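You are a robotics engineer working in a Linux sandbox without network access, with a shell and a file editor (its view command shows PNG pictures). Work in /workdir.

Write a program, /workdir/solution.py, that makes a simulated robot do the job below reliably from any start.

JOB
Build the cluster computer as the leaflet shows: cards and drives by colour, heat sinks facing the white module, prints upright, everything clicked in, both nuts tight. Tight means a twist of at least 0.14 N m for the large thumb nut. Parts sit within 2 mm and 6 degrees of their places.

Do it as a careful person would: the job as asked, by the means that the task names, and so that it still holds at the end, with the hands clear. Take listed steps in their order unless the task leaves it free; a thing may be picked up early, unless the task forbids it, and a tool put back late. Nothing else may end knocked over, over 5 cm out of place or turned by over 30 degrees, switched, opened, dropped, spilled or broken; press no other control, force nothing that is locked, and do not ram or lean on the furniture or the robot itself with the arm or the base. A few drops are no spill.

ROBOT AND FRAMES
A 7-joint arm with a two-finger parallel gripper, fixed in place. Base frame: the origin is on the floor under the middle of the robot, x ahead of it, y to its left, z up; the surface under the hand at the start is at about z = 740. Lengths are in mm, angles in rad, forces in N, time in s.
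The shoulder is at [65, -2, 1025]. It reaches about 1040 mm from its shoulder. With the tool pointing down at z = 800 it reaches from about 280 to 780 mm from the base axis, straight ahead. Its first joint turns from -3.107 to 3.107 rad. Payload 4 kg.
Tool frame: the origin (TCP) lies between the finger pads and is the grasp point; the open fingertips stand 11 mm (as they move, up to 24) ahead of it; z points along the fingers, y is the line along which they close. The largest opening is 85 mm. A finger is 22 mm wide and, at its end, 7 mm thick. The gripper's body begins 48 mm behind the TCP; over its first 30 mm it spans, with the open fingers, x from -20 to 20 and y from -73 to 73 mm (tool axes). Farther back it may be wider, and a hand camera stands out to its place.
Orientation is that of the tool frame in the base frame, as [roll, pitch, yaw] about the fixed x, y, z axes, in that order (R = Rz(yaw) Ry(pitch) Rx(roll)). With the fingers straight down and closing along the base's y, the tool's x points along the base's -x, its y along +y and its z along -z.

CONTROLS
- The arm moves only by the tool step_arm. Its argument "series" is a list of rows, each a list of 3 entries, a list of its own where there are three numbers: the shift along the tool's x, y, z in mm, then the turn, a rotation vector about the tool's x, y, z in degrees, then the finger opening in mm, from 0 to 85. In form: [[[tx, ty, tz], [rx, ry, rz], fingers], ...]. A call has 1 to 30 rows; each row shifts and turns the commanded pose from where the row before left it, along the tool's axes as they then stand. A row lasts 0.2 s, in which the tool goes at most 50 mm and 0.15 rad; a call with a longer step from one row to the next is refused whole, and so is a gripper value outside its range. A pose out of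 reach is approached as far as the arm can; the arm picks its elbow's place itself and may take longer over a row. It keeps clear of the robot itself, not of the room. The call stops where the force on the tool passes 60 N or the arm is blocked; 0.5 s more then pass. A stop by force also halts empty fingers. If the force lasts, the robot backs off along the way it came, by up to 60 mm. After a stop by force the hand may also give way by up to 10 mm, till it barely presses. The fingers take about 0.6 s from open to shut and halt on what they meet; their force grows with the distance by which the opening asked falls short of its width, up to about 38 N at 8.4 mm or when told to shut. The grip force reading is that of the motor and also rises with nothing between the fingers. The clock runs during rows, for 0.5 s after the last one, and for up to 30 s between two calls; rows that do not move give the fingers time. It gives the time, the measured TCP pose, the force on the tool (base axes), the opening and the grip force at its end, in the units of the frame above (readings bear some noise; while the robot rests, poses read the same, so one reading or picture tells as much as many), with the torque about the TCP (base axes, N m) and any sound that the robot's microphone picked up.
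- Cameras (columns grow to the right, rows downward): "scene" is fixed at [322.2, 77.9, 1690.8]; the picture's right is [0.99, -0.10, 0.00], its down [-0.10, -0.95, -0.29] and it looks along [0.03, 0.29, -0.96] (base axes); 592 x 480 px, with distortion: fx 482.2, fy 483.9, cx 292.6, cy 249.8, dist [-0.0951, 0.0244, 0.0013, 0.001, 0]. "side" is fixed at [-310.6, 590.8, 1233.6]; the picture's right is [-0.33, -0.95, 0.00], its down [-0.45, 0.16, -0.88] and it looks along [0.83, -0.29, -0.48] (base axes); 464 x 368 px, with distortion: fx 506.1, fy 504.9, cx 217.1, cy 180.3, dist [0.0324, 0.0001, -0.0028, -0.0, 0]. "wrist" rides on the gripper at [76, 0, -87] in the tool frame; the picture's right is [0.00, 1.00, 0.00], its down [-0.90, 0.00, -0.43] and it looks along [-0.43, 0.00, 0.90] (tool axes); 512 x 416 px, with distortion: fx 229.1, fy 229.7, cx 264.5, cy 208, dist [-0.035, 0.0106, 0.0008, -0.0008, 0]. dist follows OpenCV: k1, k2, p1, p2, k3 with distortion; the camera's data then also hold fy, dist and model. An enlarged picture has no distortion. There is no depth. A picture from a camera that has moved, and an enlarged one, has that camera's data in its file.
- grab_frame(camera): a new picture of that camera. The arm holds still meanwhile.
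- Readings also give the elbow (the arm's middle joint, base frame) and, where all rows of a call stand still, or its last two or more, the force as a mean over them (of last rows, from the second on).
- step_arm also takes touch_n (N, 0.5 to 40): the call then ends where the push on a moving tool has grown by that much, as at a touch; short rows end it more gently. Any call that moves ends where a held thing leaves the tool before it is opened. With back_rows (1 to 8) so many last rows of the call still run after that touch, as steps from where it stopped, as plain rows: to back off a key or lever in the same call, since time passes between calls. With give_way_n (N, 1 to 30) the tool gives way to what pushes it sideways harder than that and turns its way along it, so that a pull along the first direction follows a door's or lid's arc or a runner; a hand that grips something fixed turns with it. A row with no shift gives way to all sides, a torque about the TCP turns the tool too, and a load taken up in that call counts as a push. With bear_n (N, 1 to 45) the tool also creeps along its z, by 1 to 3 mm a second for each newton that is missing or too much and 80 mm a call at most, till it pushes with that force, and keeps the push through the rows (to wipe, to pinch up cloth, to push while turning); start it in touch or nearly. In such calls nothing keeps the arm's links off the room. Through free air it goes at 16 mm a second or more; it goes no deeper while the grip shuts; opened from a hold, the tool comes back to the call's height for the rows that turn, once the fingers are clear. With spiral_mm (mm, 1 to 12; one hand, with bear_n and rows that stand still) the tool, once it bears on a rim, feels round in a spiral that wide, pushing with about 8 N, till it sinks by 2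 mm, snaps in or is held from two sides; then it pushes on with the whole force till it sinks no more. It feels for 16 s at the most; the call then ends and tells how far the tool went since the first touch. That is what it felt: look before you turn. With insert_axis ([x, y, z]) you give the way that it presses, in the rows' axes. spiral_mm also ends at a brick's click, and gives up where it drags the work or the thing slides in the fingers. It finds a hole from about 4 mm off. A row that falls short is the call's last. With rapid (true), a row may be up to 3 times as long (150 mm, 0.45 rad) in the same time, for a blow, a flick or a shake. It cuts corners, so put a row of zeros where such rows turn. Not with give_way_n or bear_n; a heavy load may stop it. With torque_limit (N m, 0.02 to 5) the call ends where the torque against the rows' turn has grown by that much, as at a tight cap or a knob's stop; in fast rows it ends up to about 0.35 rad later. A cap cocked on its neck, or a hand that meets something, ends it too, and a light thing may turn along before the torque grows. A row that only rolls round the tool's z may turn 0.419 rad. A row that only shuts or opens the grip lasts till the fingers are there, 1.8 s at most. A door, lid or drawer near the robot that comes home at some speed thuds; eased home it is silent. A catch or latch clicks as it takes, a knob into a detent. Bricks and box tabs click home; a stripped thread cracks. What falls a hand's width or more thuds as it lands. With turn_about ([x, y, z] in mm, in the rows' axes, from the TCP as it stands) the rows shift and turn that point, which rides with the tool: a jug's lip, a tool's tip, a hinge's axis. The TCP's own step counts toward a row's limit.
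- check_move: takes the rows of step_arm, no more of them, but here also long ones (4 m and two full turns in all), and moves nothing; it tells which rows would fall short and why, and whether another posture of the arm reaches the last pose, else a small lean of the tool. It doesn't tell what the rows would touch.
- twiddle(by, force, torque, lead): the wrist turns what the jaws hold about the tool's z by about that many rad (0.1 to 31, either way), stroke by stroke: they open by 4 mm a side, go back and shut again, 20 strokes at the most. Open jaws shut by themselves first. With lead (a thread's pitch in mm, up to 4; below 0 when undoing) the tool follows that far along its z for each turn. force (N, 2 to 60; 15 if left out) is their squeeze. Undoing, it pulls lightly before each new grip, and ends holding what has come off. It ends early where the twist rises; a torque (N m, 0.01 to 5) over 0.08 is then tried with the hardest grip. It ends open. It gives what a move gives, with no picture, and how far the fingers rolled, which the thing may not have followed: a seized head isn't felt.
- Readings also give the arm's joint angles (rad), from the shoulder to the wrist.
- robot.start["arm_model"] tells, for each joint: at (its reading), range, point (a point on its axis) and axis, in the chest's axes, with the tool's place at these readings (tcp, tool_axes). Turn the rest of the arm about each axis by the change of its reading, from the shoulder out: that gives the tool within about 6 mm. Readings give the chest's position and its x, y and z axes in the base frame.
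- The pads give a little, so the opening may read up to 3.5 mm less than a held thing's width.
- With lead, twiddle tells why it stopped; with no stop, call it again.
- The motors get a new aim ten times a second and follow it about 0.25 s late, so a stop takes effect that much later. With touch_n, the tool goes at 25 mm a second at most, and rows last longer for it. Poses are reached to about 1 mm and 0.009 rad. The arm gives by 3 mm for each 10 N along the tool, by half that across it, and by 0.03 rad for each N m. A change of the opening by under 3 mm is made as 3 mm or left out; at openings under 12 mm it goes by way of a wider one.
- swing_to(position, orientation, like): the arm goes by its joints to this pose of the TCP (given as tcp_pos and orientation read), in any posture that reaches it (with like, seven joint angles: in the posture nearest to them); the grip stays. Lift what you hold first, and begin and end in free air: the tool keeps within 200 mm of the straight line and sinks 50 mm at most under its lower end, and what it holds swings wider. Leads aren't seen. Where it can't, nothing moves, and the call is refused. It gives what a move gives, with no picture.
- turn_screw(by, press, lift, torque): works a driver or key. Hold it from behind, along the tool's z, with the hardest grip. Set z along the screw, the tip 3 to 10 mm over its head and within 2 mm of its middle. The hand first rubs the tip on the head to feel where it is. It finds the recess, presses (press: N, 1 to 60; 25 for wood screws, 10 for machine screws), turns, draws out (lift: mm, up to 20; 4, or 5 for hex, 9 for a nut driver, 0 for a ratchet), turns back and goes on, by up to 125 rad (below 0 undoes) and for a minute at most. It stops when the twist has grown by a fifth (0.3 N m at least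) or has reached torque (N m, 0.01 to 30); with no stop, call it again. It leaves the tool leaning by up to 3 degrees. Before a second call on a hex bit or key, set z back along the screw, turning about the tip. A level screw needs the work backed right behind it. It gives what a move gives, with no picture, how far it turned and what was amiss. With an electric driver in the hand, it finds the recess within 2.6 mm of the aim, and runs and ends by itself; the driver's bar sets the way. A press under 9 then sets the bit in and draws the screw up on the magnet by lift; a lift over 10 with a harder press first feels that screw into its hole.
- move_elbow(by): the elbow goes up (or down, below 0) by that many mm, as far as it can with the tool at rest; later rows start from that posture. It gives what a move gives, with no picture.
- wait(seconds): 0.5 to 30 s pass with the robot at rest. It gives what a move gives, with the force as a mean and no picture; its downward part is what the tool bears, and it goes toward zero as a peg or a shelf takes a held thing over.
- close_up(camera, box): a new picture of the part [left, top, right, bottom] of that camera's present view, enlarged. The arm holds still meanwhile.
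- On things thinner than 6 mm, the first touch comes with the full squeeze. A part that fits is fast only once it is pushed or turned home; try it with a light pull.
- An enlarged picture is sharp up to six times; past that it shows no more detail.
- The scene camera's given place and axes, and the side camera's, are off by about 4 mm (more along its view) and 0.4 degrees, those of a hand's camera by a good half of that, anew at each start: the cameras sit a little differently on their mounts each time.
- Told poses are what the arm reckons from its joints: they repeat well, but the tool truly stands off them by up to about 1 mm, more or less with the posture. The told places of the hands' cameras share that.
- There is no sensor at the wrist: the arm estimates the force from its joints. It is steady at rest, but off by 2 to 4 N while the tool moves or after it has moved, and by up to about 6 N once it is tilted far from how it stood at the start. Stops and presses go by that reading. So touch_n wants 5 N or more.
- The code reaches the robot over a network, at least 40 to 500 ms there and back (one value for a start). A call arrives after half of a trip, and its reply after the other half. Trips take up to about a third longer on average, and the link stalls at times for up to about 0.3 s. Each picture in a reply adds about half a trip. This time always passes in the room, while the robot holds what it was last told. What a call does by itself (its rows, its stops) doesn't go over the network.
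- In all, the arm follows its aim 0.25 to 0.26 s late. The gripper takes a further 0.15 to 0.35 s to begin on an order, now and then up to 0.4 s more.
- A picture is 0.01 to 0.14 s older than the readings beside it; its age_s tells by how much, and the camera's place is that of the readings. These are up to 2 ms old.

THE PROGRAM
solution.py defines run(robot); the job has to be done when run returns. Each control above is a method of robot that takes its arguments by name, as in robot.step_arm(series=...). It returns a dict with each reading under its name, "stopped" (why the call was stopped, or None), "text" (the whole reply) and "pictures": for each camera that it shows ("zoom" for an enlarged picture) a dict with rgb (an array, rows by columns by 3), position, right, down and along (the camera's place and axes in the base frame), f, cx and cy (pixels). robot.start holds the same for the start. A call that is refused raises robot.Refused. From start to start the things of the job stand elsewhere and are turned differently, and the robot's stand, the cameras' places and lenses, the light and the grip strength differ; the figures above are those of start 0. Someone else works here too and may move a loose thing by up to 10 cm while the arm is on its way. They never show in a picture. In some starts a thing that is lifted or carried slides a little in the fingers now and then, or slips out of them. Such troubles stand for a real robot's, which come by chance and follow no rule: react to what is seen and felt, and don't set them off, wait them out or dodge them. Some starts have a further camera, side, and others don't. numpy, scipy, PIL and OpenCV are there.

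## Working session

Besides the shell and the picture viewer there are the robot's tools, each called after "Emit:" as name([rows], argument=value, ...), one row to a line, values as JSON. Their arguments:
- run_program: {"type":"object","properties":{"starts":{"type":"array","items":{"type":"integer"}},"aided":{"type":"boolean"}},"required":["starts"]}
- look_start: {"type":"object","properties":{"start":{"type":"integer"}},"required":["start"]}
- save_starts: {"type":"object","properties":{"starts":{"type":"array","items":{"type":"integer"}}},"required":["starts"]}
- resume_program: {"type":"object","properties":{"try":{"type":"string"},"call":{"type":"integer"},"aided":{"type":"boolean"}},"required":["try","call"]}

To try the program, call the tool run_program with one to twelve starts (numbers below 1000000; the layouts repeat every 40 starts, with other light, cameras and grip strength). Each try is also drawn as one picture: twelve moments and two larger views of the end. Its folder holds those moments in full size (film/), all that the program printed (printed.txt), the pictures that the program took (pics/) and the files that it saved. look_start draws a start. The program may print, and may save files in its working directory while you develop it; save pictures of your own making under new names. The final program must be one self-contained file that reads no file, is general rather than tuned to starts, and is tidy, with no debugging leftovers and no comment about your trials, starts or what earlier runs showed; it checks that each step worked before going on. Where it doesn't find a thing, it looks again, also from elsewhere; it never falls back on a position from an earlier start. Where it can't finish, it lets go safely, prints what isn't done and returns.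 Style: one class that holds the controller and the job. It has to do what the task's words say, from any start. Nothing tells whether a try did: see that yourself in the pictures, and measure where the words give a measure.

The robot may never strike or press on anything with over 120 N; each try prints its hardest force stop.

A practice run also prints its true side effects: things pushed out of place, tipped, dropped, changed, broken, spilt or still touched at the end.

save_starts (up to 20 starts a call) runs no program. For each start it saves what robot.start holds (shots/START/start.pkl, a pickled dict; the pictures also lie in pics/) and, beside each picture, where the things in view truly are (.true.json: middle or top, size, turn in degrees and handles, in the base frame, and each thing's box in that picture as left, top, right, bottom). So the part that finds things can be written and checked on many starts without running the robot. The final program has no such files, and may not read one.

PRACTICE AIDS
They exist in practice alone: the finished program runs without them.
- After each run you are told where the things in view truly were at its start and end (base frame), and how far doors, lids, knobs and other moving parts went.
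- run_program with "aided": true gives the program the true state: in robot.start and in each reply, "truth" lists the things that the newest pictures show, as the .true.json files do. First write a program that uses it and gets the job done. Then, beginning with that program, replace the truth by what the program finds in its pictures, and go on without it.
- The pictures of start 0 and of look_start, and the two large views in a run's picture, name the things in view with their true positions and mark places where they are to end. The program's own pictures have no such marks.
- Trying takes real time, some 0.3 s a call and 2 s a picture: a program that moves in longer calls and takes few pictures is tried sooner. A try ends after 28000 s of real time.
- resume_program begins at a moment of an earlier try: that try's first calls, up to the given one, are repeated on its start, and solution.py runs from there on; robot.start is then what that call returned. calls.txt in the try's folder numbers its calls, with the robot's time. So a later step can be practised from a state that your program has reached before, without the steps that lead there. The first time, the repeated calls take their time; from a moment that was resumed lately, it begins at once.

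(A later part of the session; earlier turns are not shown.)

```bash
cd /workdir; ls; ls w src; wc -l src/*.py
```

```text
pics
runs
shots
solution.py
src
start0
w
src:
a_geom.py
b_parts.py
c_find.py
d_job.py

w:
__pycache__
ba.py
ba2.py
base.py
base2.py
brief.sh
colours.pkl
crop.py
crops.py
data.py
det0.png
det14.png
det15.png
det163.png
det168.png
det169.png
det171.png
det174.png
det181.png
det182.png
det188.png
det189.png
det192.png
det196.png
det199.png
det2.png
det5.png
det9.png
dev.py
devlog.py
drop.py
drop2.py
e1.py
e2.py
e3.py
e4.py
ed.py
fit_back.pkl
fit_card.pkl
fit_drive.pkl
fit_fan.pkl
fit_guide.pkl
fit_nut.pkl
fit_orange.pkl
fit_pillar.pkl
fit_plate.pkl
fit_white.pkl
fix0.pkl
fs.py
ims.pkl
ins.py
lay.py
lay2.py
lint.py
m.png
m0.png
m2.png
m20.png
m3.png
m4.png
m_chassis.py
m_parts.py
mk.sh
mods.pkl
mont.py
ov.py
quick.py
rec.sh
show.py
src_v1
src_v2
src_v3
src_v4
src_v5
src_v6
t1.py
t10.py
t11.py
t12.py
t13.py
t2.py
t20.py
t21.py
t22.py
t23.py
t3.py
t4.py
t5.py
t6.py
t7.py
t8.py
t9.py
ta.txt
tb.txt
tc.py
td.py
td0.py
td1.txt
td2.txt
tda.sh
tf.py
tf_a.txt
tf_a2.txt
tf_b.txt
tf_b2.txt
tf_c2.txt
tg.py
tg_out.txt
ti.py
tia.sh
tl.py
tm.py
tm2.py
tm3.py
tp.py
tp1.txt
tp2.txt
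tp_a.txt
tp_b.txt
tq.py
  433 src/a_geom.py
  220 src/b_parts.py
  408 src/c_find.py
  810 src/d_job.py
 1871 total
```

```bash
cd /workdir; cat src/a_geom.py src/b_parts.py
```

```text
"""Builds the cluster computer of the leaflet, guided by the wrist camera."""
from functools import lru_cache
from itertools import product
from types import SimpleNamespace

import cv2
import numpy as np
from numpy.linalg import inv
from scipy.ndimage import gaussian_filter
from scipy.spatial.transform import Rotation

X, Y, Z = np.eye(3)
SIGNS = np.array(list(product((-1, 1), repeat=3)))


# ---------------------------------------------------------------- poses (4 x 4 matrices, mm)

def pose(at=(0, 0, 0), turn=(0, 0, 0)):
    """A pose from a place and a rotation vector or matrix."""
    out = np.eye(4)
    turn = np.asarray(turn, float)
    out[:3, :3] = turn if turn.ndim == 2 else cv2.Rodrigues(turn)[0]
    out[:3, 3] = at
    return out


def apply(frame, points):
    return np.asarray(points, float) @ frame[:3, :3].T + frame[:3, 3]


def offset(frame, other):
    """Shift and rotation vector that lead from one pose to another, in the axes of the first."""
    step = inv(frame) @ other
    return np.r_[step[:3, 3], Rotation.from_matrix(step[:3, :3]).as_rotvec()]


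def moved(frame, step):
    return frame @ pose(step[:3], step[3:])


def about(point, turn):
    """A turn about a point."""
    return pose(point, turn) @ pose(-np.asarray(point))


def raised(frame, height):
    return pose(height * Z) @ frame


def backed(tool, distance):
    """A tool pose drawn back, as steeply upward as the plane of the pads allows."""
    return pose(distance * unit(Z - tool[2, 1] * tool[:3, 1])) @ tool


def heading(frame):
    return np.arctan2(frame[1, 0], frame[0, 0])


def wrap(angle):
    return (angle + np.pi) % (2 * np.pi) - np.pi


def pointing_down(at, yaw, pitch=0.0):
    """A tool pose with the fingers down and the camera's side toward yaw."""
    return pose(at, yaw * Z) @ pose(turn=np.pi * X) @ pose(turn=pitch * Y)


def norm(vectors):
    return np.linalg.norm(vectors, axis=-1)


def unit(vectors):
    return vectors / np.maximum(norm(vectors), 1e-9)[..., None]


# ---------------------------------------------------------------- shapes
# An edge is an array of samples: place, the normals of its two faces, rounding, and its weight
# where it is an outline and where it is a crease.

def edge(places, first, second, rounding=0.0, outline=1.0, crease=1.0):
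    out = np.empty((len(places), 12))
    out[:, :3], out[:, 3:6], out[:, 6:9] = places, first, second
    out[:, 9:] = rounding, outline, crease
    return out


def line(start, end, first, second, rounding=0.0, outline=1.0, crease=1.0, spacing=2.0):
    start, end = np.asarray(start, float), np.asarray(end, float)
    length = norm(end - start)
    margin = min(0.8 + rounding, 0.35 * length) / length
    shares = np.linspace(margin, 1 - margin, int(np.clip(length / spacing, 2, 30)))
    return edge(start + shares[:, None] * (end - start), first, second, rounding, outline, crease)


def ring(centre, radius, face=Z, wall=1.0, rounding=0.0, crease=1.0):
    """A circle on a level face; wall is 1 round a peg and -1 in a hole."""
    angles = np.linspace(0, 2 * np.pi, int(np.clip(6 * radius, 12, 40)), endpoint=False)
    out = np.c_[np.cos(angles), np.sin(angles), 0 * angles]
    return edge(centre + radius * out, face, wall * out, rounding, 1.0, crease)


def window(centre, width, depth, weight=1.0):
    """The rim of a rectangular opening or print in a top face."""
    centre, a, b = np.asarray(centre, float), width / 2 * X, depth / 2 * Y
    return np.vstack([line(centre + s * out - along, centre + s * out + along, Z, -s * unit(out), 0, weight, weight)
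                      for out, along in ((a, b), (b, a)) for s in (-1, 1)])


def block(x, y, width, depth, bottom, top, colour=None, rounding=0.0, crease=1.0, foot=1.0, outline=1.0):
    """A box; foot weighs the edges of its underside."""
    centre, half = np.array([x, y, (bottom + top) / 2]), np.array([width, depth, top - bottom]) / 2
    edges = []
    for i, j, k in ((0, 1, 2), (0, 2, 1), (1, 2, 0)):
        for first in (-np.eye(3)[i], np.eye(3)[i]):
            for second in (-np.eye(3)[j], np.eye(3)[j]):
                middle, along = centre + (first + second) * half, np.eye(3)[k] * half
                edges.append(line(middle - along, middle + along, first, second, rounding,
                                  foot if second[2] < 0 else outline, crease))
    return SimpleNamespace(centre=centre, half=half, round=False, colour=colour, edges=np.vstack(edges),
                           rounding=rounding, corners=centre + SIGNS * half)


def peg(x, y, diameter, bottom, top, colour=None, crease=1.0, foot=1.0, outline=1.0, rounding=0.0):
    """An upright cylinder."""
    radius = diameter / 2
    rims = [ring(np.array([x, y, top]), radius, Z, 1.0, rounding, crease),
            ring(np.array([x, y, bottom]), radius, -Z, 1.0, rounding, crease)]
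    rims[0][:, 10], rims[1][:, 10] = outline, foot
    sides = []
    for first in (-X, X):
        for second in (-Y, Y):
            corner = np.array([x, y, 0]) + radius * (first + second)
            side = line(corner + bottom * Z, corner + top * Z, first, second, 0, outline, 0)
            side[:, 9] = radius
            sides.append(side)
    return SimpleNamespace(centre=np.array([x, y, (bottom + top) / 2]), round=True, colour=colour,
                           half=np.array([radius, radius, (top - bottom) / 2]), edges=np.vstack(rims + sides),
                           rounding=rounding, corners=np.vstack(rims)[:, :3])


def shape(solids, marks=()):
    """A rigid thing: its solids, and the further edges on their faces."""
    corners = np.vstack([solid.corners for solid in solids])
    middle = (corners.min(0) + corners.max(0)) / 2
    return SimpleNamespace(solids=solids, marks=list(marks), corners=corners, middle=middle,
                           radius=norm(corners - middle).max(),
                           edges=np.vstack([solid.edges for solid in solids] + list(marks)),
                           skin=np.vstack([corners] + [skin(solid) for solid in solids]))


def joined(things):
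    """Placed shapes as one; they may be turned only by half turns about the upright."""
    def carried(edges, at):
        return np.c_[apply(at, edges[:, :3]), edges[:, 3:6] @ at[:3, :3].T, edges[:, 6:9] @ at[:3, :3].T, edges[:, 9:]]

    solids = [SimpleNamespace(**{**vars(solid), 'centre': apply(at, solid.centre), 'corners': apply(at, solid.corners),
                                 'edges': carried(solid.edges, at)}) for thing, at in things for solid in thing.solids]
    return shape(solids, [carried(mark, at) for thing, at in things for mark in thing.marks])


def bounds(thing, at, margin):
    """The corners of a box round a placed shape."""
    return apply(at, thing.middle + SIGNS * (np.ptp(thing.corners, axis=0) / 2 + margin))


def skin(solid):
    """Points along a solid's edges."""
    points = solid.edges[:, :3].copy()
    if solid.round:
        points[:, :2] = solid.centre[:2] + solid.half[0] * unit(points[:, :2] - solid.centre[:2])
    return points[::2]


def hidden(points, eye, solids, own=False):
    """Which points lie behind solids as seen from the eye; own solids spare the points on their surface."""
    ray = eye - points
    ray = np.where(abs(ray) < 1e-6, 1e-6, ray)
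    out = np.zeros(len(points), bool)
    for solid in solids:
        start = points - solid.centre
        half = np.maximum(solid.half + (-0.3 - 0.45 * solid.rounding if own else 0.3), 0.05)
        low, high = (-half - start) / ray, (half - start) / ray
        enter, leave = np.minimum(low, high).max(1).clip(0), np.maximum(low, high).min(1)
        hit = enter < np.minimum(leave, 1)
        if solid.round:
            nearest = np.clip(-(start * ray)[:, :2].sum(1) / (ray[:, :2] ** 2).sum(1), enter, leave)
            hit &= norm((start + nearest[:, None] * ray)[:, :2]) < half[0]
        out |= hit
    return out


def distance(points, solids):
    """How far the nearest of the points is from the solids; below zero inside one."""
    least = np.inf
    for solid in solids:
        out = abs(points - solid.centre)
        if solid.round:
            out = np.c_[norm(out[:, :2]), out[:, 2]] - solid.half[1:]
        else:
            out = out - solid.half
        least = min(least, (norm(out.clip(0)) + out.max(1).clip(None, 0)).min(initial=np.inf))
    return least


def clearance(thing, at, others, enough=15.0):
    """The room between a shape and other placed shapes, up to what is enough."""
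    least = enough
    for other, frame in others:
        for (one, two, step) in ((other, thing, inv(at) @ frame), (thing, other, inv(frame) @ at)):
            if distance(apply(step, one.middle)[None], two.solids) > one.radius + least:
                break
            points = apply(step, one.skin)
            near = (points > two.corners.min(0) - least) & (points < two.corners.max(0) + least)
            least = min(least, distance(points[near.all(1)], two.solids))
    return least


# ---------------------------------------------------------------- the robot

SHOULDER = np.array([60.0, 0.0, 1025.0])
UPPER_ARM, FOREARM, HAND = 420.7, 314.5, 309.5
REACH = 726.0
CAMERA_MOUNT = np.array([76.0, 0.0, -87.0])


def finger_reach(gap):
    """How far the fingertips stand ahead of the TCP at an opening."""
    return np.sqrt(57.5 ** 2 - (gap / 2 - 5.6) ** 2) - 33.3


@lru_cache(None)
def hand_shape(gap, whole=True):
    """The gripper in the tool frame, with or without the wrist and its cameras."""
    tip = finger_reach(gap)
    solids = [block(0, 0, 74, 76, -100, -65)]
    for side in (-1, 1):
        solids += [block(0, side * (gap / 2 + 3.75), 22, 7.5, tip - 38, tip - 3),
                   block(0, side * (gap / 2 + 3.75), 17, 7.5, tip - 3, tip),
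                   block(0, side * (gap / 2 + 7), 14, 14, tip - 38, tip - 9),
                   block(0, side * (gap / 2 + 12), 28, 22, tip - 60, tip - 38),
                   block(0, side * (gap / 4 + 41), 22, gap / 2 + 22, -96, tip - 56)]
        for share in (0.2, 0.5, 0.8):
            y, z = 13 + share * (gap / 2 - 5.6), -84 + share * (tip + 33)
            solids.append(block(0, side * y, 39, 9 + gap / 10, z - 11, z + 13))
    if whole:
        solids += [block(66, 0, 48, 28, -102, -73), block(-47, 0, 20, 40, -112, -74),
                   block(48, 0, 60, 92, -170, -122), peg(0, 0, 84, -HAND, -78)]
    return shape(solids)


def bearing(point):
    """The direction in which a point lies from the shoulder."""
    return np.arctan2(point[1] - SHOULDER[1], point[0] - SHOULDER[0])


def posture(tool):
    """A tool pose as the wrist's bearing and radius, the TCP's height, the lean and the twist of the hand."""
    wrist = apply(tool, -HAND * Z)
    turned = pose(turn=-bearing(wrist) * Z) @ tool
    tip = unit(np.cross(-Z, turned[:3, 2])) * lean(tool)
    return np.array([bearing(wrist), norm((wrist - SHOULDER)[:2]), tool[2, 3], tip[0], tip[1],
                     heading(pose(turn=-tip) @ turned)])


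def from_posture(values):
    direction, radius, height, tip_x, tip_y, twist = values
    tool = pose(turn=direction * Z) @ pose(turn=(tip_x, tip_y, 0)) @ pointing_down((0, 0, 0), twist)
    tool[:3, 3] = apply(pose(SHOULDER, direction * Z), radius * X) + HAND * tool[:3, 2]
    tool[2, 3] = height
    return tool


def lean(tool):
    return np.arccos(np.clip(-tool[2, 2], -1, 1))


def in_reach(tool, twist=2.8):
    """Whether the arm, with its elbow up, can take this pose."""
    if tool[2, 2] > -0.4:
        return False
    wrist = apply(tool, -HAND * Z) - SHOULDER
    span = norm(wrist)
    if not 250 < span < REACH or norm(wrist[:2]) < 200 or abs(posture(tool)[5]) > twist:
        return False
    bend = np.arccos((FOREARM ** 2 + span ** 2 - UPPER_ARM ** 2) / (2 * FOREARM * span))
    slope = np.arcsin(wrist[2] / span) - bend
    forearm = np.r_[np.cos(slope) * unit(wrist[:2]), np.sin(slope)]
    return forearm @ tool[:3, 2] > np.cos(1.95)


def drawn_in(tool):
    """The pose, brought toward the shoulder as far as the arm's length demands."""
    values = posture(tool)
    rise = apply(tool, -HAND * Z)[2] - SHOULDER[2]
    values[1] = min(values[1], np.sqrt((REACH - 2) ** 2 - rise ** 2))
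    return from_posture(values)


def leaned(tool, point, spare=2.0):
    """The pose, tipped outward about a point as far as the arm's length demands."""
    axis = unit(np.cross(point - SHOULDER, Z))
    for angle in np.radians(np.arange(0, 50)):
        tipped = about(point, angle * axis) @ tool
        if norm(apply(tipped, -HAND * Z) - SHOULDER) < REACH - spare:
            break
    return tipped


def path(start, goal, stride, twist=0.0):
    """Poses that lead from one tool pose to another, swinging round the shoulder and within the wrist's turn.

    twist tells roughly how the wrist is wound at the start.
    """
    first, last = posture(start), posture(goal)
    first[5] = twist + wrap(first[5] - twist)
    swing = abs(last - first)
    count = max(1, int(np.ceil(max(norm(goal[:3, 3] - start[:3, 3]) / stride,
                                   (abs((last - first)[[0, 5]].sum()) + norm(swing[3:5])) / 0.14))))
    while True:
        poses = [from_posture(first + share * (last - first)) for share in np.linspace(0, 1, count + 1)]
        steps = np.array([offset(a, b) for a, b in zip(poses, poses[1:])])
        if norm(steps[:, :3]).max() < 49 and norm(steps[:, 3:]).max() < 0.148:
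            return poses[1:]
        count += 1


# ---------------------------------------------------------------- fitting shapes to pictures

def project(view, points):
    local = apply(inv(view.camera), points)
    return view.centre + view.f * local[..., :2] / np.maximum(local[..., 2:], 1.0)


def sample(image, pixels):
    """The image's values at an array of pixels, n by m by 2."""
    pixels = pixels.astype(np.float32)
    return cv2.remap(image, pixels[..., 0], pixels[..., 1], cv2.INTER_LINEAR, borderMode=cv2.BORDER_REPLICATE)


def in_sight(points, at, view, others):
    """The numbers of those points, given in a frame, that the picture shows past other placed shapes."""
    pixel = project(view, apply(at, points))
    keep = np.flatnonzero(((pixel > 4) & (pixel < np.array(view.image.shape[1::-1]) - 5)).all(1))
    for other, frame in list(others) + view.cover:
        there, eye = apply(inv(frame) @ at, points[keep]), apply(inv(frame), view.camera[:3, 3])
        near = np.flatnonzero(norm(np.cross(other.middle - eye, unit(there - eye))) < other.radius + 1)
        if len(near):
            keep = np.delete(keep, near[hidden(there[near], eye, other.solids)])
    return keep


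def edges_in_view(thing, at, view, others=()):
    """The visible samples of a shape's edges: places and directions in its frame, weights, and their numbers."""
    eye = apply(inv(at), view.camera[:3, 3])
    place, first, second = thing.edges[:, :3], thing.edges[:, 3:6], thing.edges[:, 6:9]
    rounding, outline, crease = thing.edges[:, 9:].T
    axis = place - rounding[:, None] * (first + second)
< truncated lines 358-380 >
... 4
    steps = np.arange(-span, span + 1.0)
    grid = pixel[:, None] + steps[None, :, None] * across[:, None]
    profile = sum(sample(view.image, grid + shift * run[:, None]) for shift in (-1.5, 0, 1.5)) / 3
    slope = norm(profile[:, 2:] - profile[:, :-2])
    left, middle, right = slope[:, :-2], slope[:, 1:-1], slope[:, 2:]
    peak = (middle > left) & (middle >= right)
    where = steps[2:-2] + 0.5 * (left - right) / np.minimum(left - 2 * middle + right, -1e-9)
    contrast = middle / (profile[:, 2:-2].mean(2) + 25)
    strength = peak * np.clip((contrast - 0.015) / 0.08, 0, 1) * np.sqrt(middle / slope.max(1, keepdims=True).clip(1e-6))
    return SimpleNamespace(view=view, place=place, pixel=pixel, across=across, scale=scale, weight=weight,
                           where=where * peak, strength=strength, number=number)


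def edge_errors(found, at, width):
    """Each sample's distance (mm) to the step that it most likely belongs to, and the trust in that."""
    shift = ((project(found.view, apply(at, found.place)) - found.pixel) * found.across).sum(1)
    error = (found.where - shift[:, None]) / found.scale[:, None]
    width = np.maximum(width, 0.8 / found.scale)[:, None]
    likely = found.strength * np.exp(-0.5 * (error / width) ** 2)
    total = likely.sum(1)
    return (likely * error).sum(1) / (total + 1e-9), found.weight * total / (total + 0.15)


def edge_slopes(found, at, frame):
    """How each sample moves across its edge (mm) with a small shift and turn in the axes of a frame."""
    local = apply(inv(found.view.camera) @ at, found.place)
    push = np.c_[found.across, -(found.across * local[:, :2]).sum(1) / local[:, 2]]
    push = push @ (inv(found.view.camera) @ frame)[:3, :3]
    return np.c_[push, np.cross(apply(inv(frame) @ at, found.place), push)]


def fit(thing, at, views, others, spread, frame=None, widths=(2.0, 1.0, 0.5, 0.3)):
    """Brings a shape's edges onto those of the pictures, and tells what share of them is seen there.

    spread is how far the pose may be off: shifts and turns in the axes of frame, or of the shape itself.
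    """
    frame = at if frame is None else frame
    rest, step, stiffness = inv(frame) @ at, np.zeros(6), np.diag(np.asarray(spread, float) ** -2)
    for width in widths:
        searches = [edge_search(thing, at, view, others, 3 * width) for view in views]
        searches = [found for found in searches if found]
        for _ in range(4):
            normal, pull, seen, expected = stiffness.copy(), -stiffness @ step, 0.0, 0.0
            for found in searches:
                error, trust = edge_errors(found, at, width)
                slopes = edge_slopes(found, at, frame @ pose(step[:3]))
                weighted = slopes.T * trust * 0.05 / width / widths[-1]
                normal += weighted @ slopes
                pull += weighted @ error
                seen, expected = seen + trust.sum(), expected + found.weight.sum()
            step += np.linalg.solve(normal, pull)
            at = moved(frame, step) @ rest
    return SimpleNamespace(at=at, step=step, support=seen / (expected + 5), seen=seen)


# ---------------------------------------------------------------- the kit
# The chassis frame lies on the table midway between the two rods, with y toward the fan's pocket.
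# A part's frame lies in the middle of its underside, with the axes that it has once it is built in.

SLOTS = {'red': -39, 'yellow': -13, 'green': 13, 'blue': 39}
LEAFLET_WIDTH = 420.0
FIN_PITCH = 3.75
STANDOFFS = ((-74, -23), (-74, 23), (74, -23), (58, 23))


def chassis_shape():
    solids = [block(0, 10, 204, 120, 4, 10, 'navy', rounding=0.8, crease=0.5, foot=0.3),
              block(0, 56, 57, 26.6, 10, 21, 'black', crease=0.3)]
    for side in (-1, 1):
        solids += [peg(side * 90, 0, 4.5, 10, 86, crease=0), peg(side * 90, 0, 5, 86, 98, None, 0, 0, rounding=1.2)]
        solids += [peg(side * 26, y, 3.8, 10, 23, crease=0, rounding=1) for y in (-36, 36)]
    for x, y in STANDOFFS:
        solids += [peg(x, y, 6.6, 10, 16), peg(x, y, 2.7, 16, 22, crease=0, rounding=1.2)]
    return shape(solids, [window((35.9, -45.5, 10), 48.6, 3.3), window((0, 56, 21), 53, 23, 0.5)])


def backplane_shape():
    solids = [block(0, 0, 160, 56, 0, 1.6, 'board', crease=0.3, foot=0.5)]
    marks = [ring(np.array([x, y, 1.6]), 1.6, Z, -1) for x, y in STANDOFFS]
    for colour, x in SLOTS.items():
        solids.append(block(x, 0, 9, 46, 1.6, 13, colour, crease=0.5))
        marks.append(window((x, 0, 13), 4, 42.5, 0.5))
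    for colour, x in (('orange', -66), ('white', 66)):
        solids.append(block(x, 0, 19, 31, 1.6, 8, colour, crease=0.5))
        marks.append(window((x, 0, 8), 16, 28, 0.5))
    return shape(solids, marks)


def module_shape(colour):
    return shape([block(0, 0, 22, 34, 6, 28, colour, rounding=0.8, crease=0.6),
                  block(0, 0, 14, 26, 0, 6, 'dark', crease=0, foot=0.3, outline=0.3)])


def guide_shape():
    marks = []
    for x in SLOTS.values():
        marks.append(line((x - 3.2, 1.5, 41), (x + 3.2, 1.5, 41), Z, Y))
        for side in (-1, 1):
            marks += [line((x + side * 3.2, 6, 41), (x + side * 3.2, 1.5, 41), Z, -side * X),
                      line((x + side * 1.3, 6, 0), (x + side * 1.3, 6, 38), Y, -side * X, 0, 0.5, 0.5, spacing=4)]
    return shape([block(0, 0, 108, 12, 0, 41, 'white', crease=0.7, foot=0.5)], marks)


def fan_shape():
    body = block(0, 0, 50, 20, 0, 50, 'black', crease=0.1, foot=0.6)
    along_y = (body.edges[:, 4] == 0) & (body.edges[:, 7] == 0)
    body.edges[along_y, 9], body.edges[along_y, 11], body.rounding = 4.0, 0.0, 4.0
    return shape([body])


def card_shape(colour):
    return shape([block(0, 0, 12, 44, 60, 76, colour, rounding=1.5, crease=0.3),
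                  block(0, 0, 1.6, 64, 9.5, 60, 'black', crease=0),
                  block(0, 0, 1.6, 40, 0, 9.5, crease=0),
                  block(5.4, 0, 9.2, 34, 17, 47, crease=0.3, foot=0.3, outline=0.3)],
                 [window((0, 0, 76), 4.5, 10)])


def pillar_shape():
    return shape([peg(0, 0, 12, 0, 74, 'grey', foot=0.4)], [ring(72.8 * Z, 2.8, Z, -1), ring(1.2 * Z, 2.8, -Z, -1)])


def plate_shape():
    marks = [window((x, 0, 4), 15, 47) for x in SLOTS.values()]
    marks += [ring(np.array([x, 0, 4]), 2.75, Z, -1) for x in (-90, 90)]
    return shape([block(0, 0, 202, 58, 0, 4, 'black', crease=0.2)], marks)


def nut_shape():
    return shape([peg(0, 0, 20, 1.7, 11.9, 'gold', rounding=0.8)], [ring(np.array([0, 0, 11.9]), 2.87, Z, -1)])


def drive_shape(colour):
    return shape([block(0, 0, 8, 17, 7, 31, colour, rounding=1.5, crease=0.1),
                  block(0, 0, 8, 17, 31, 35, rounding=1.5, crease=0.3),
                  block(0, 0, 2, 8, 0, 7, crease=0, foot=0.3, outline=0.3)])


def leaflet_shape(depth, margin=0.0):
    """A leaflet with its foot along x and its print toward z, and so much of the room behind it."""
    return shape([block(0, 148.5, LEAFLET_WIDTH + 2 * margin, 297 + margin, -depth, margin, 'white', crease=0, foot=0)])


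def holds(width, tips, slides=(0,), shifts=(0,), pitches=(0, 10, 20, 30, 45, 60), rolls=(), yaw=0.0, cost=0.0):
    """Ways to take a standing part across a width, with the fingertips at the height tips.

    slides move the hand along its pads, and shifts along the line on which they close.
    tool is the hand's pose in the part's frame once it holds. grip is its pose as it closes: it may be rolled
    aside, and the part then tips into line with the fingers.
    """
    def both_ways(values):
        return sorted({*values, *(-value for value in values)})

    ways = []
    for side, slide, shift, pitch, roll in product((0, np.pi), *map(both_ways, (slides, shifts, pitches, (0, *rolls)))):
        tool = (pose(turn=(yaw + side) * Z) @ pointing_down((slide, shift, tips), 0, np.radians(pitch))
                @ pose(-finger_reach(width) * Z))
        ways.append(SimpleNamespace(tool=tool, grip=tool @ about(15 * Z, np.radians(roll) * X), rolled=bool(roll),
                                    width=width, gap=width + (10 if width > 10 else 8) + abs(roll) / 2,
                                    cost=cost + abs(pitch) / 30 + np.hypot(slide, shift) / 40 + bool(roll) + abs(roll) / 10))
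    return ways


def pinches(width, points, closing=Y, pitches=range(0, 360, 15), cost=0.0):
    """Ways to take a part from any side, with one of the given points between the pads.

    The point lies deep between them, at their end, or, for a part that lies low, in one of their corners.
    """
    bites = ((0, 10, 0.0), (0, 3, 0.4), (5.5, 4, 0.6), (-5.5, 4, 0.6), (7, 2.5, 1.0), (-7, 2.5, 1.0))
    ways = []
    for point, side, pitch, (aside, depth, risk) in product(points, (0, np.pi), pitches, bites):
        tool = (pose(point, np.pi / 2 * np.cross(Y, closing)) @ pointing_down((0, 0, 0), side, np.radians(pitch))
                @ pose((aside, 0, depth - finger_reach(width))))
        ways.append(SimpleNamespace(tool=tool, grip=tool, rolled=False, width=width, gap=width + 10, cost=cost + risk))
    return ways


def model(name, body, key, stand=0.0, turns=1, flips=(), shade=None, vivid=0.6):
    """What there is to know for finding a thing.

    key is the patch of colour that it is searched by, and stand its height over the table where it is laid
    out. It is the same in so many turns about the upright, and after the flips about its middle. shade lists
    points that look darker than those half a turn away, and vivid is the share of its colours that shows
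    even from afar. at is its pose where that is known. hint is a place where it may be, as long as its pose
    is unknown or in doubt, and upset tells that it may no longer stand as it was laid out.
    """
    return SimpleNamespace(name=name, kind=name.split()[-1], shape=body, key=key, stand=stand, turns=turns,
                           flips=flips, shade=shade, vivid=vivid, at=None, hint=None, upset=False, decoys=[])


def kit():
    """The parts in the leaflet's order.

    entry is the height over its seat where a part meets the first rim, and snug the height down to which a
    light push takes it once it has found its way in. snap is the push (N) that clicks it home from there.
    It is built in with one of its holds; the spare ones only serve to set it down with one of its ups upward.
    A part that pivots cannot stand by itself, but can be turned in the fingers.
    """
    parts, slants = [], (-60, -45, -30, 30, 45, 60)

    def add(part, seat, entry, snug, ways, spare=(), ups=(), snap=0, turned=False):
        vars(part).update(seat=pose(seat, np.pi * turned * Z), entry=entry, snug=snug, holds=ways, spare=list(spare),
                          ups=ups, pivots=part.kind in ('card', 'drive'), snap=snap, seated=False, done=False)
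        parts.append(part)

    body = backplane_shape()
    by_sockets = [way for pitch in (0, 10, 20, 30)
                  for way in holds(9, 3.5 + pitch / 8, shifts=(13, 39), pitches=(pitch,), yaw=np.pi / 2)
                  + holds(46, 3.5 + pitch / 8, (0, 26), pitches=(pitch,), cost=0.6)]
    add(model('backplane', body, body.solids[2], 11), (0, 0, 15.5), 7, 4, by_sockets, snap=32)

    text = np.array([(x, -9.5 + step * (-1) ** row, 28) for row, x in enumerate((-7.5, -6.5, -5.5, -4.5, 4.5, 5.5, 6.5, 7.5))
                     for step in np.arange(-4.5, 4.6, 0.75)])
    for colour, x in (('white', 67), ('orange', -67)):
        add(model(f'{colour} module', module_shape(colour), block(0, 0, 22, 34, 27, 28, colour), shade=text),
            (x, 0, 17.7), 6, 7.5, holds(34, 12, rolls=(8, 16)) + holds(22, 12, yaw=np.pi / 2, cost=1.0),
            pinches(34, [17 * Z]) + pinches(22, [17 * Z], X), (Z, X, -X, Y, -Y), snap=21)

    notches = np.array([(x + step, 4, 41) for x in SLOTS.values() for step in (-2, -1, 0, 1, 2)])
    for y in (36, -36):
        add(model('guide', guide_shape(), block(0, 0, 108, 12, 35, 41, 'white'), shade=notches),
            (0, y, 9.4), 13, 1.8, holds(12, 24, (0, 18, 36), rolls=(8, 16, 25, 35)),
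            pinches(12, [(x, 0, 24) for x in (-38, 38)]) + pinches(41, [(x, 0, 20.5) for x in (-38, 0, 38)], Z),
            (Z, X, -X, Y, -Y), turned=y > 0)

    add(model('fan', fan_shape(), block(0, 0, 48, 20, 44, 50, 'black'), 0, 2, np.pi / 2 * np.outer((-1, 1, 2), Y)),
        (0, 56, 9), 30, 1.8, holds(50, 28, rolls=(6, 12), yaw=np.pi / 2) + holds(20, 42, rolls=(8, 16), cost=3.0),
        pinches(50, [36 * Z], X) + pinches(50, [25 * Z], Z), (Z, Y, -Y))

    plain_side = np.array([(x, y, 47.5) for x in (-7, -8, -9) for y in range(-14, 15, 4)])
    for colour, x in SLOTS.items():
        body = card_shape(colour)
        add(model(f'{colour} card', body, body.solids[0], 4, shade=plain_side, vivid=0.5), (x, 0, 20.5), 21, 9,
            holds(44, 61.5, rolls=(3,)) + pinches(44, [70 * Z], Y, slants, 2.0),
            pinches(44, [70 * Z, 64 * Z]) + pinches(12, [69 * Z], X) + pinches(64, np.outer((18, 35, 52), Z), cost=0.5),
            (unit(X + 0.087 * Z), unit(-X - 0.11 * Z)), snap=21)

    for x in (-90, 90):
        add(model('pillar', pillar_shape(), peg(0, 0, 5.6, 73, 74, 'black'), 8, 12, [np.pi * X]), (x, 0, 9.2), 89, 1.8,
            holds(12, 54), pinches(12, [60 * Z, 37 * Z, 14 * Z]), (Z, X))

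    body = plate_shape()
    add(model('plate', body, body.solids[0], 12, 2, [np.pi * X]), (0, 0, 83.3), 15, 4,
        holds(58, -5, (0, 26, 60), pitches=(0, 10, 20)) + holds(58, 0.7, (0, 26, 60), pitches=(0,), cost=2.0))

    for x in (-90, 90):
        body = nut_shape()
        add(model('nut', body, body.solids[0], 0, 12, [np.pi * X]), (x, 0, 87.3), 11, 7.5,
            holds(20, 2.5, pitches=(0,)) + holds(20, 5.5, pitches=(10, 20, 30), cost=1.0), pinches(20, [7 * Z]), (Z,))

    for colour, x in SLOTS.items():
        add(model(f'{colour} drive', drive_shape(colour), block(0, 0, 8, 17, 34, 35, 'silver'), 5, 2, vivid=0.35),
            (x, 0, 89), 8, 8,
            holds(17, 20, rolls=(3,)) + pinches(17, [23 * Z], Y, slants, 2.0) + pinches(8, [23 * Z], X, slants, 2.0),
            pinches(17, np.outer((11, 21, 31), Z)) + pinches(8, [21 * Z], X) + pinches(35, [17.5 * Z], Z, cost=0.5),
            (X, Y), snap=17)
    return parts


def righted(part, at):
    """Of the poses in which a part is the same, the most upright one; a round one gets its y level."""
    upward = Z + 0.2 * unit(SHOULDER - at[:3, 3])
    at = max((at @ about(part.shape.middle, flip) for flip in [0 * Z, *part.flips]), key=lambda at: at[:3, 2] @ upward)
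    if part.turns > 2 and at[2, 2] < 0.99:
        at = at @ pose(turn=np.arctan2(at[2, 1], at[2, 0]) * Z)
    return at


def resting(part, at, up, table):
    """The pose next to a given one in which a part rests on the table with one of its directions upward."""
    axis = np.cross(at[:3, :3] @ up, Z)
    at = about(apply(at, part.shape.middle), unit(axis) * np.arctan2(norm(axis), at[2, :3] @ up)) @ at
    return raised(at, table - apply(at, part.shape.corners)[:, 2].min())
```

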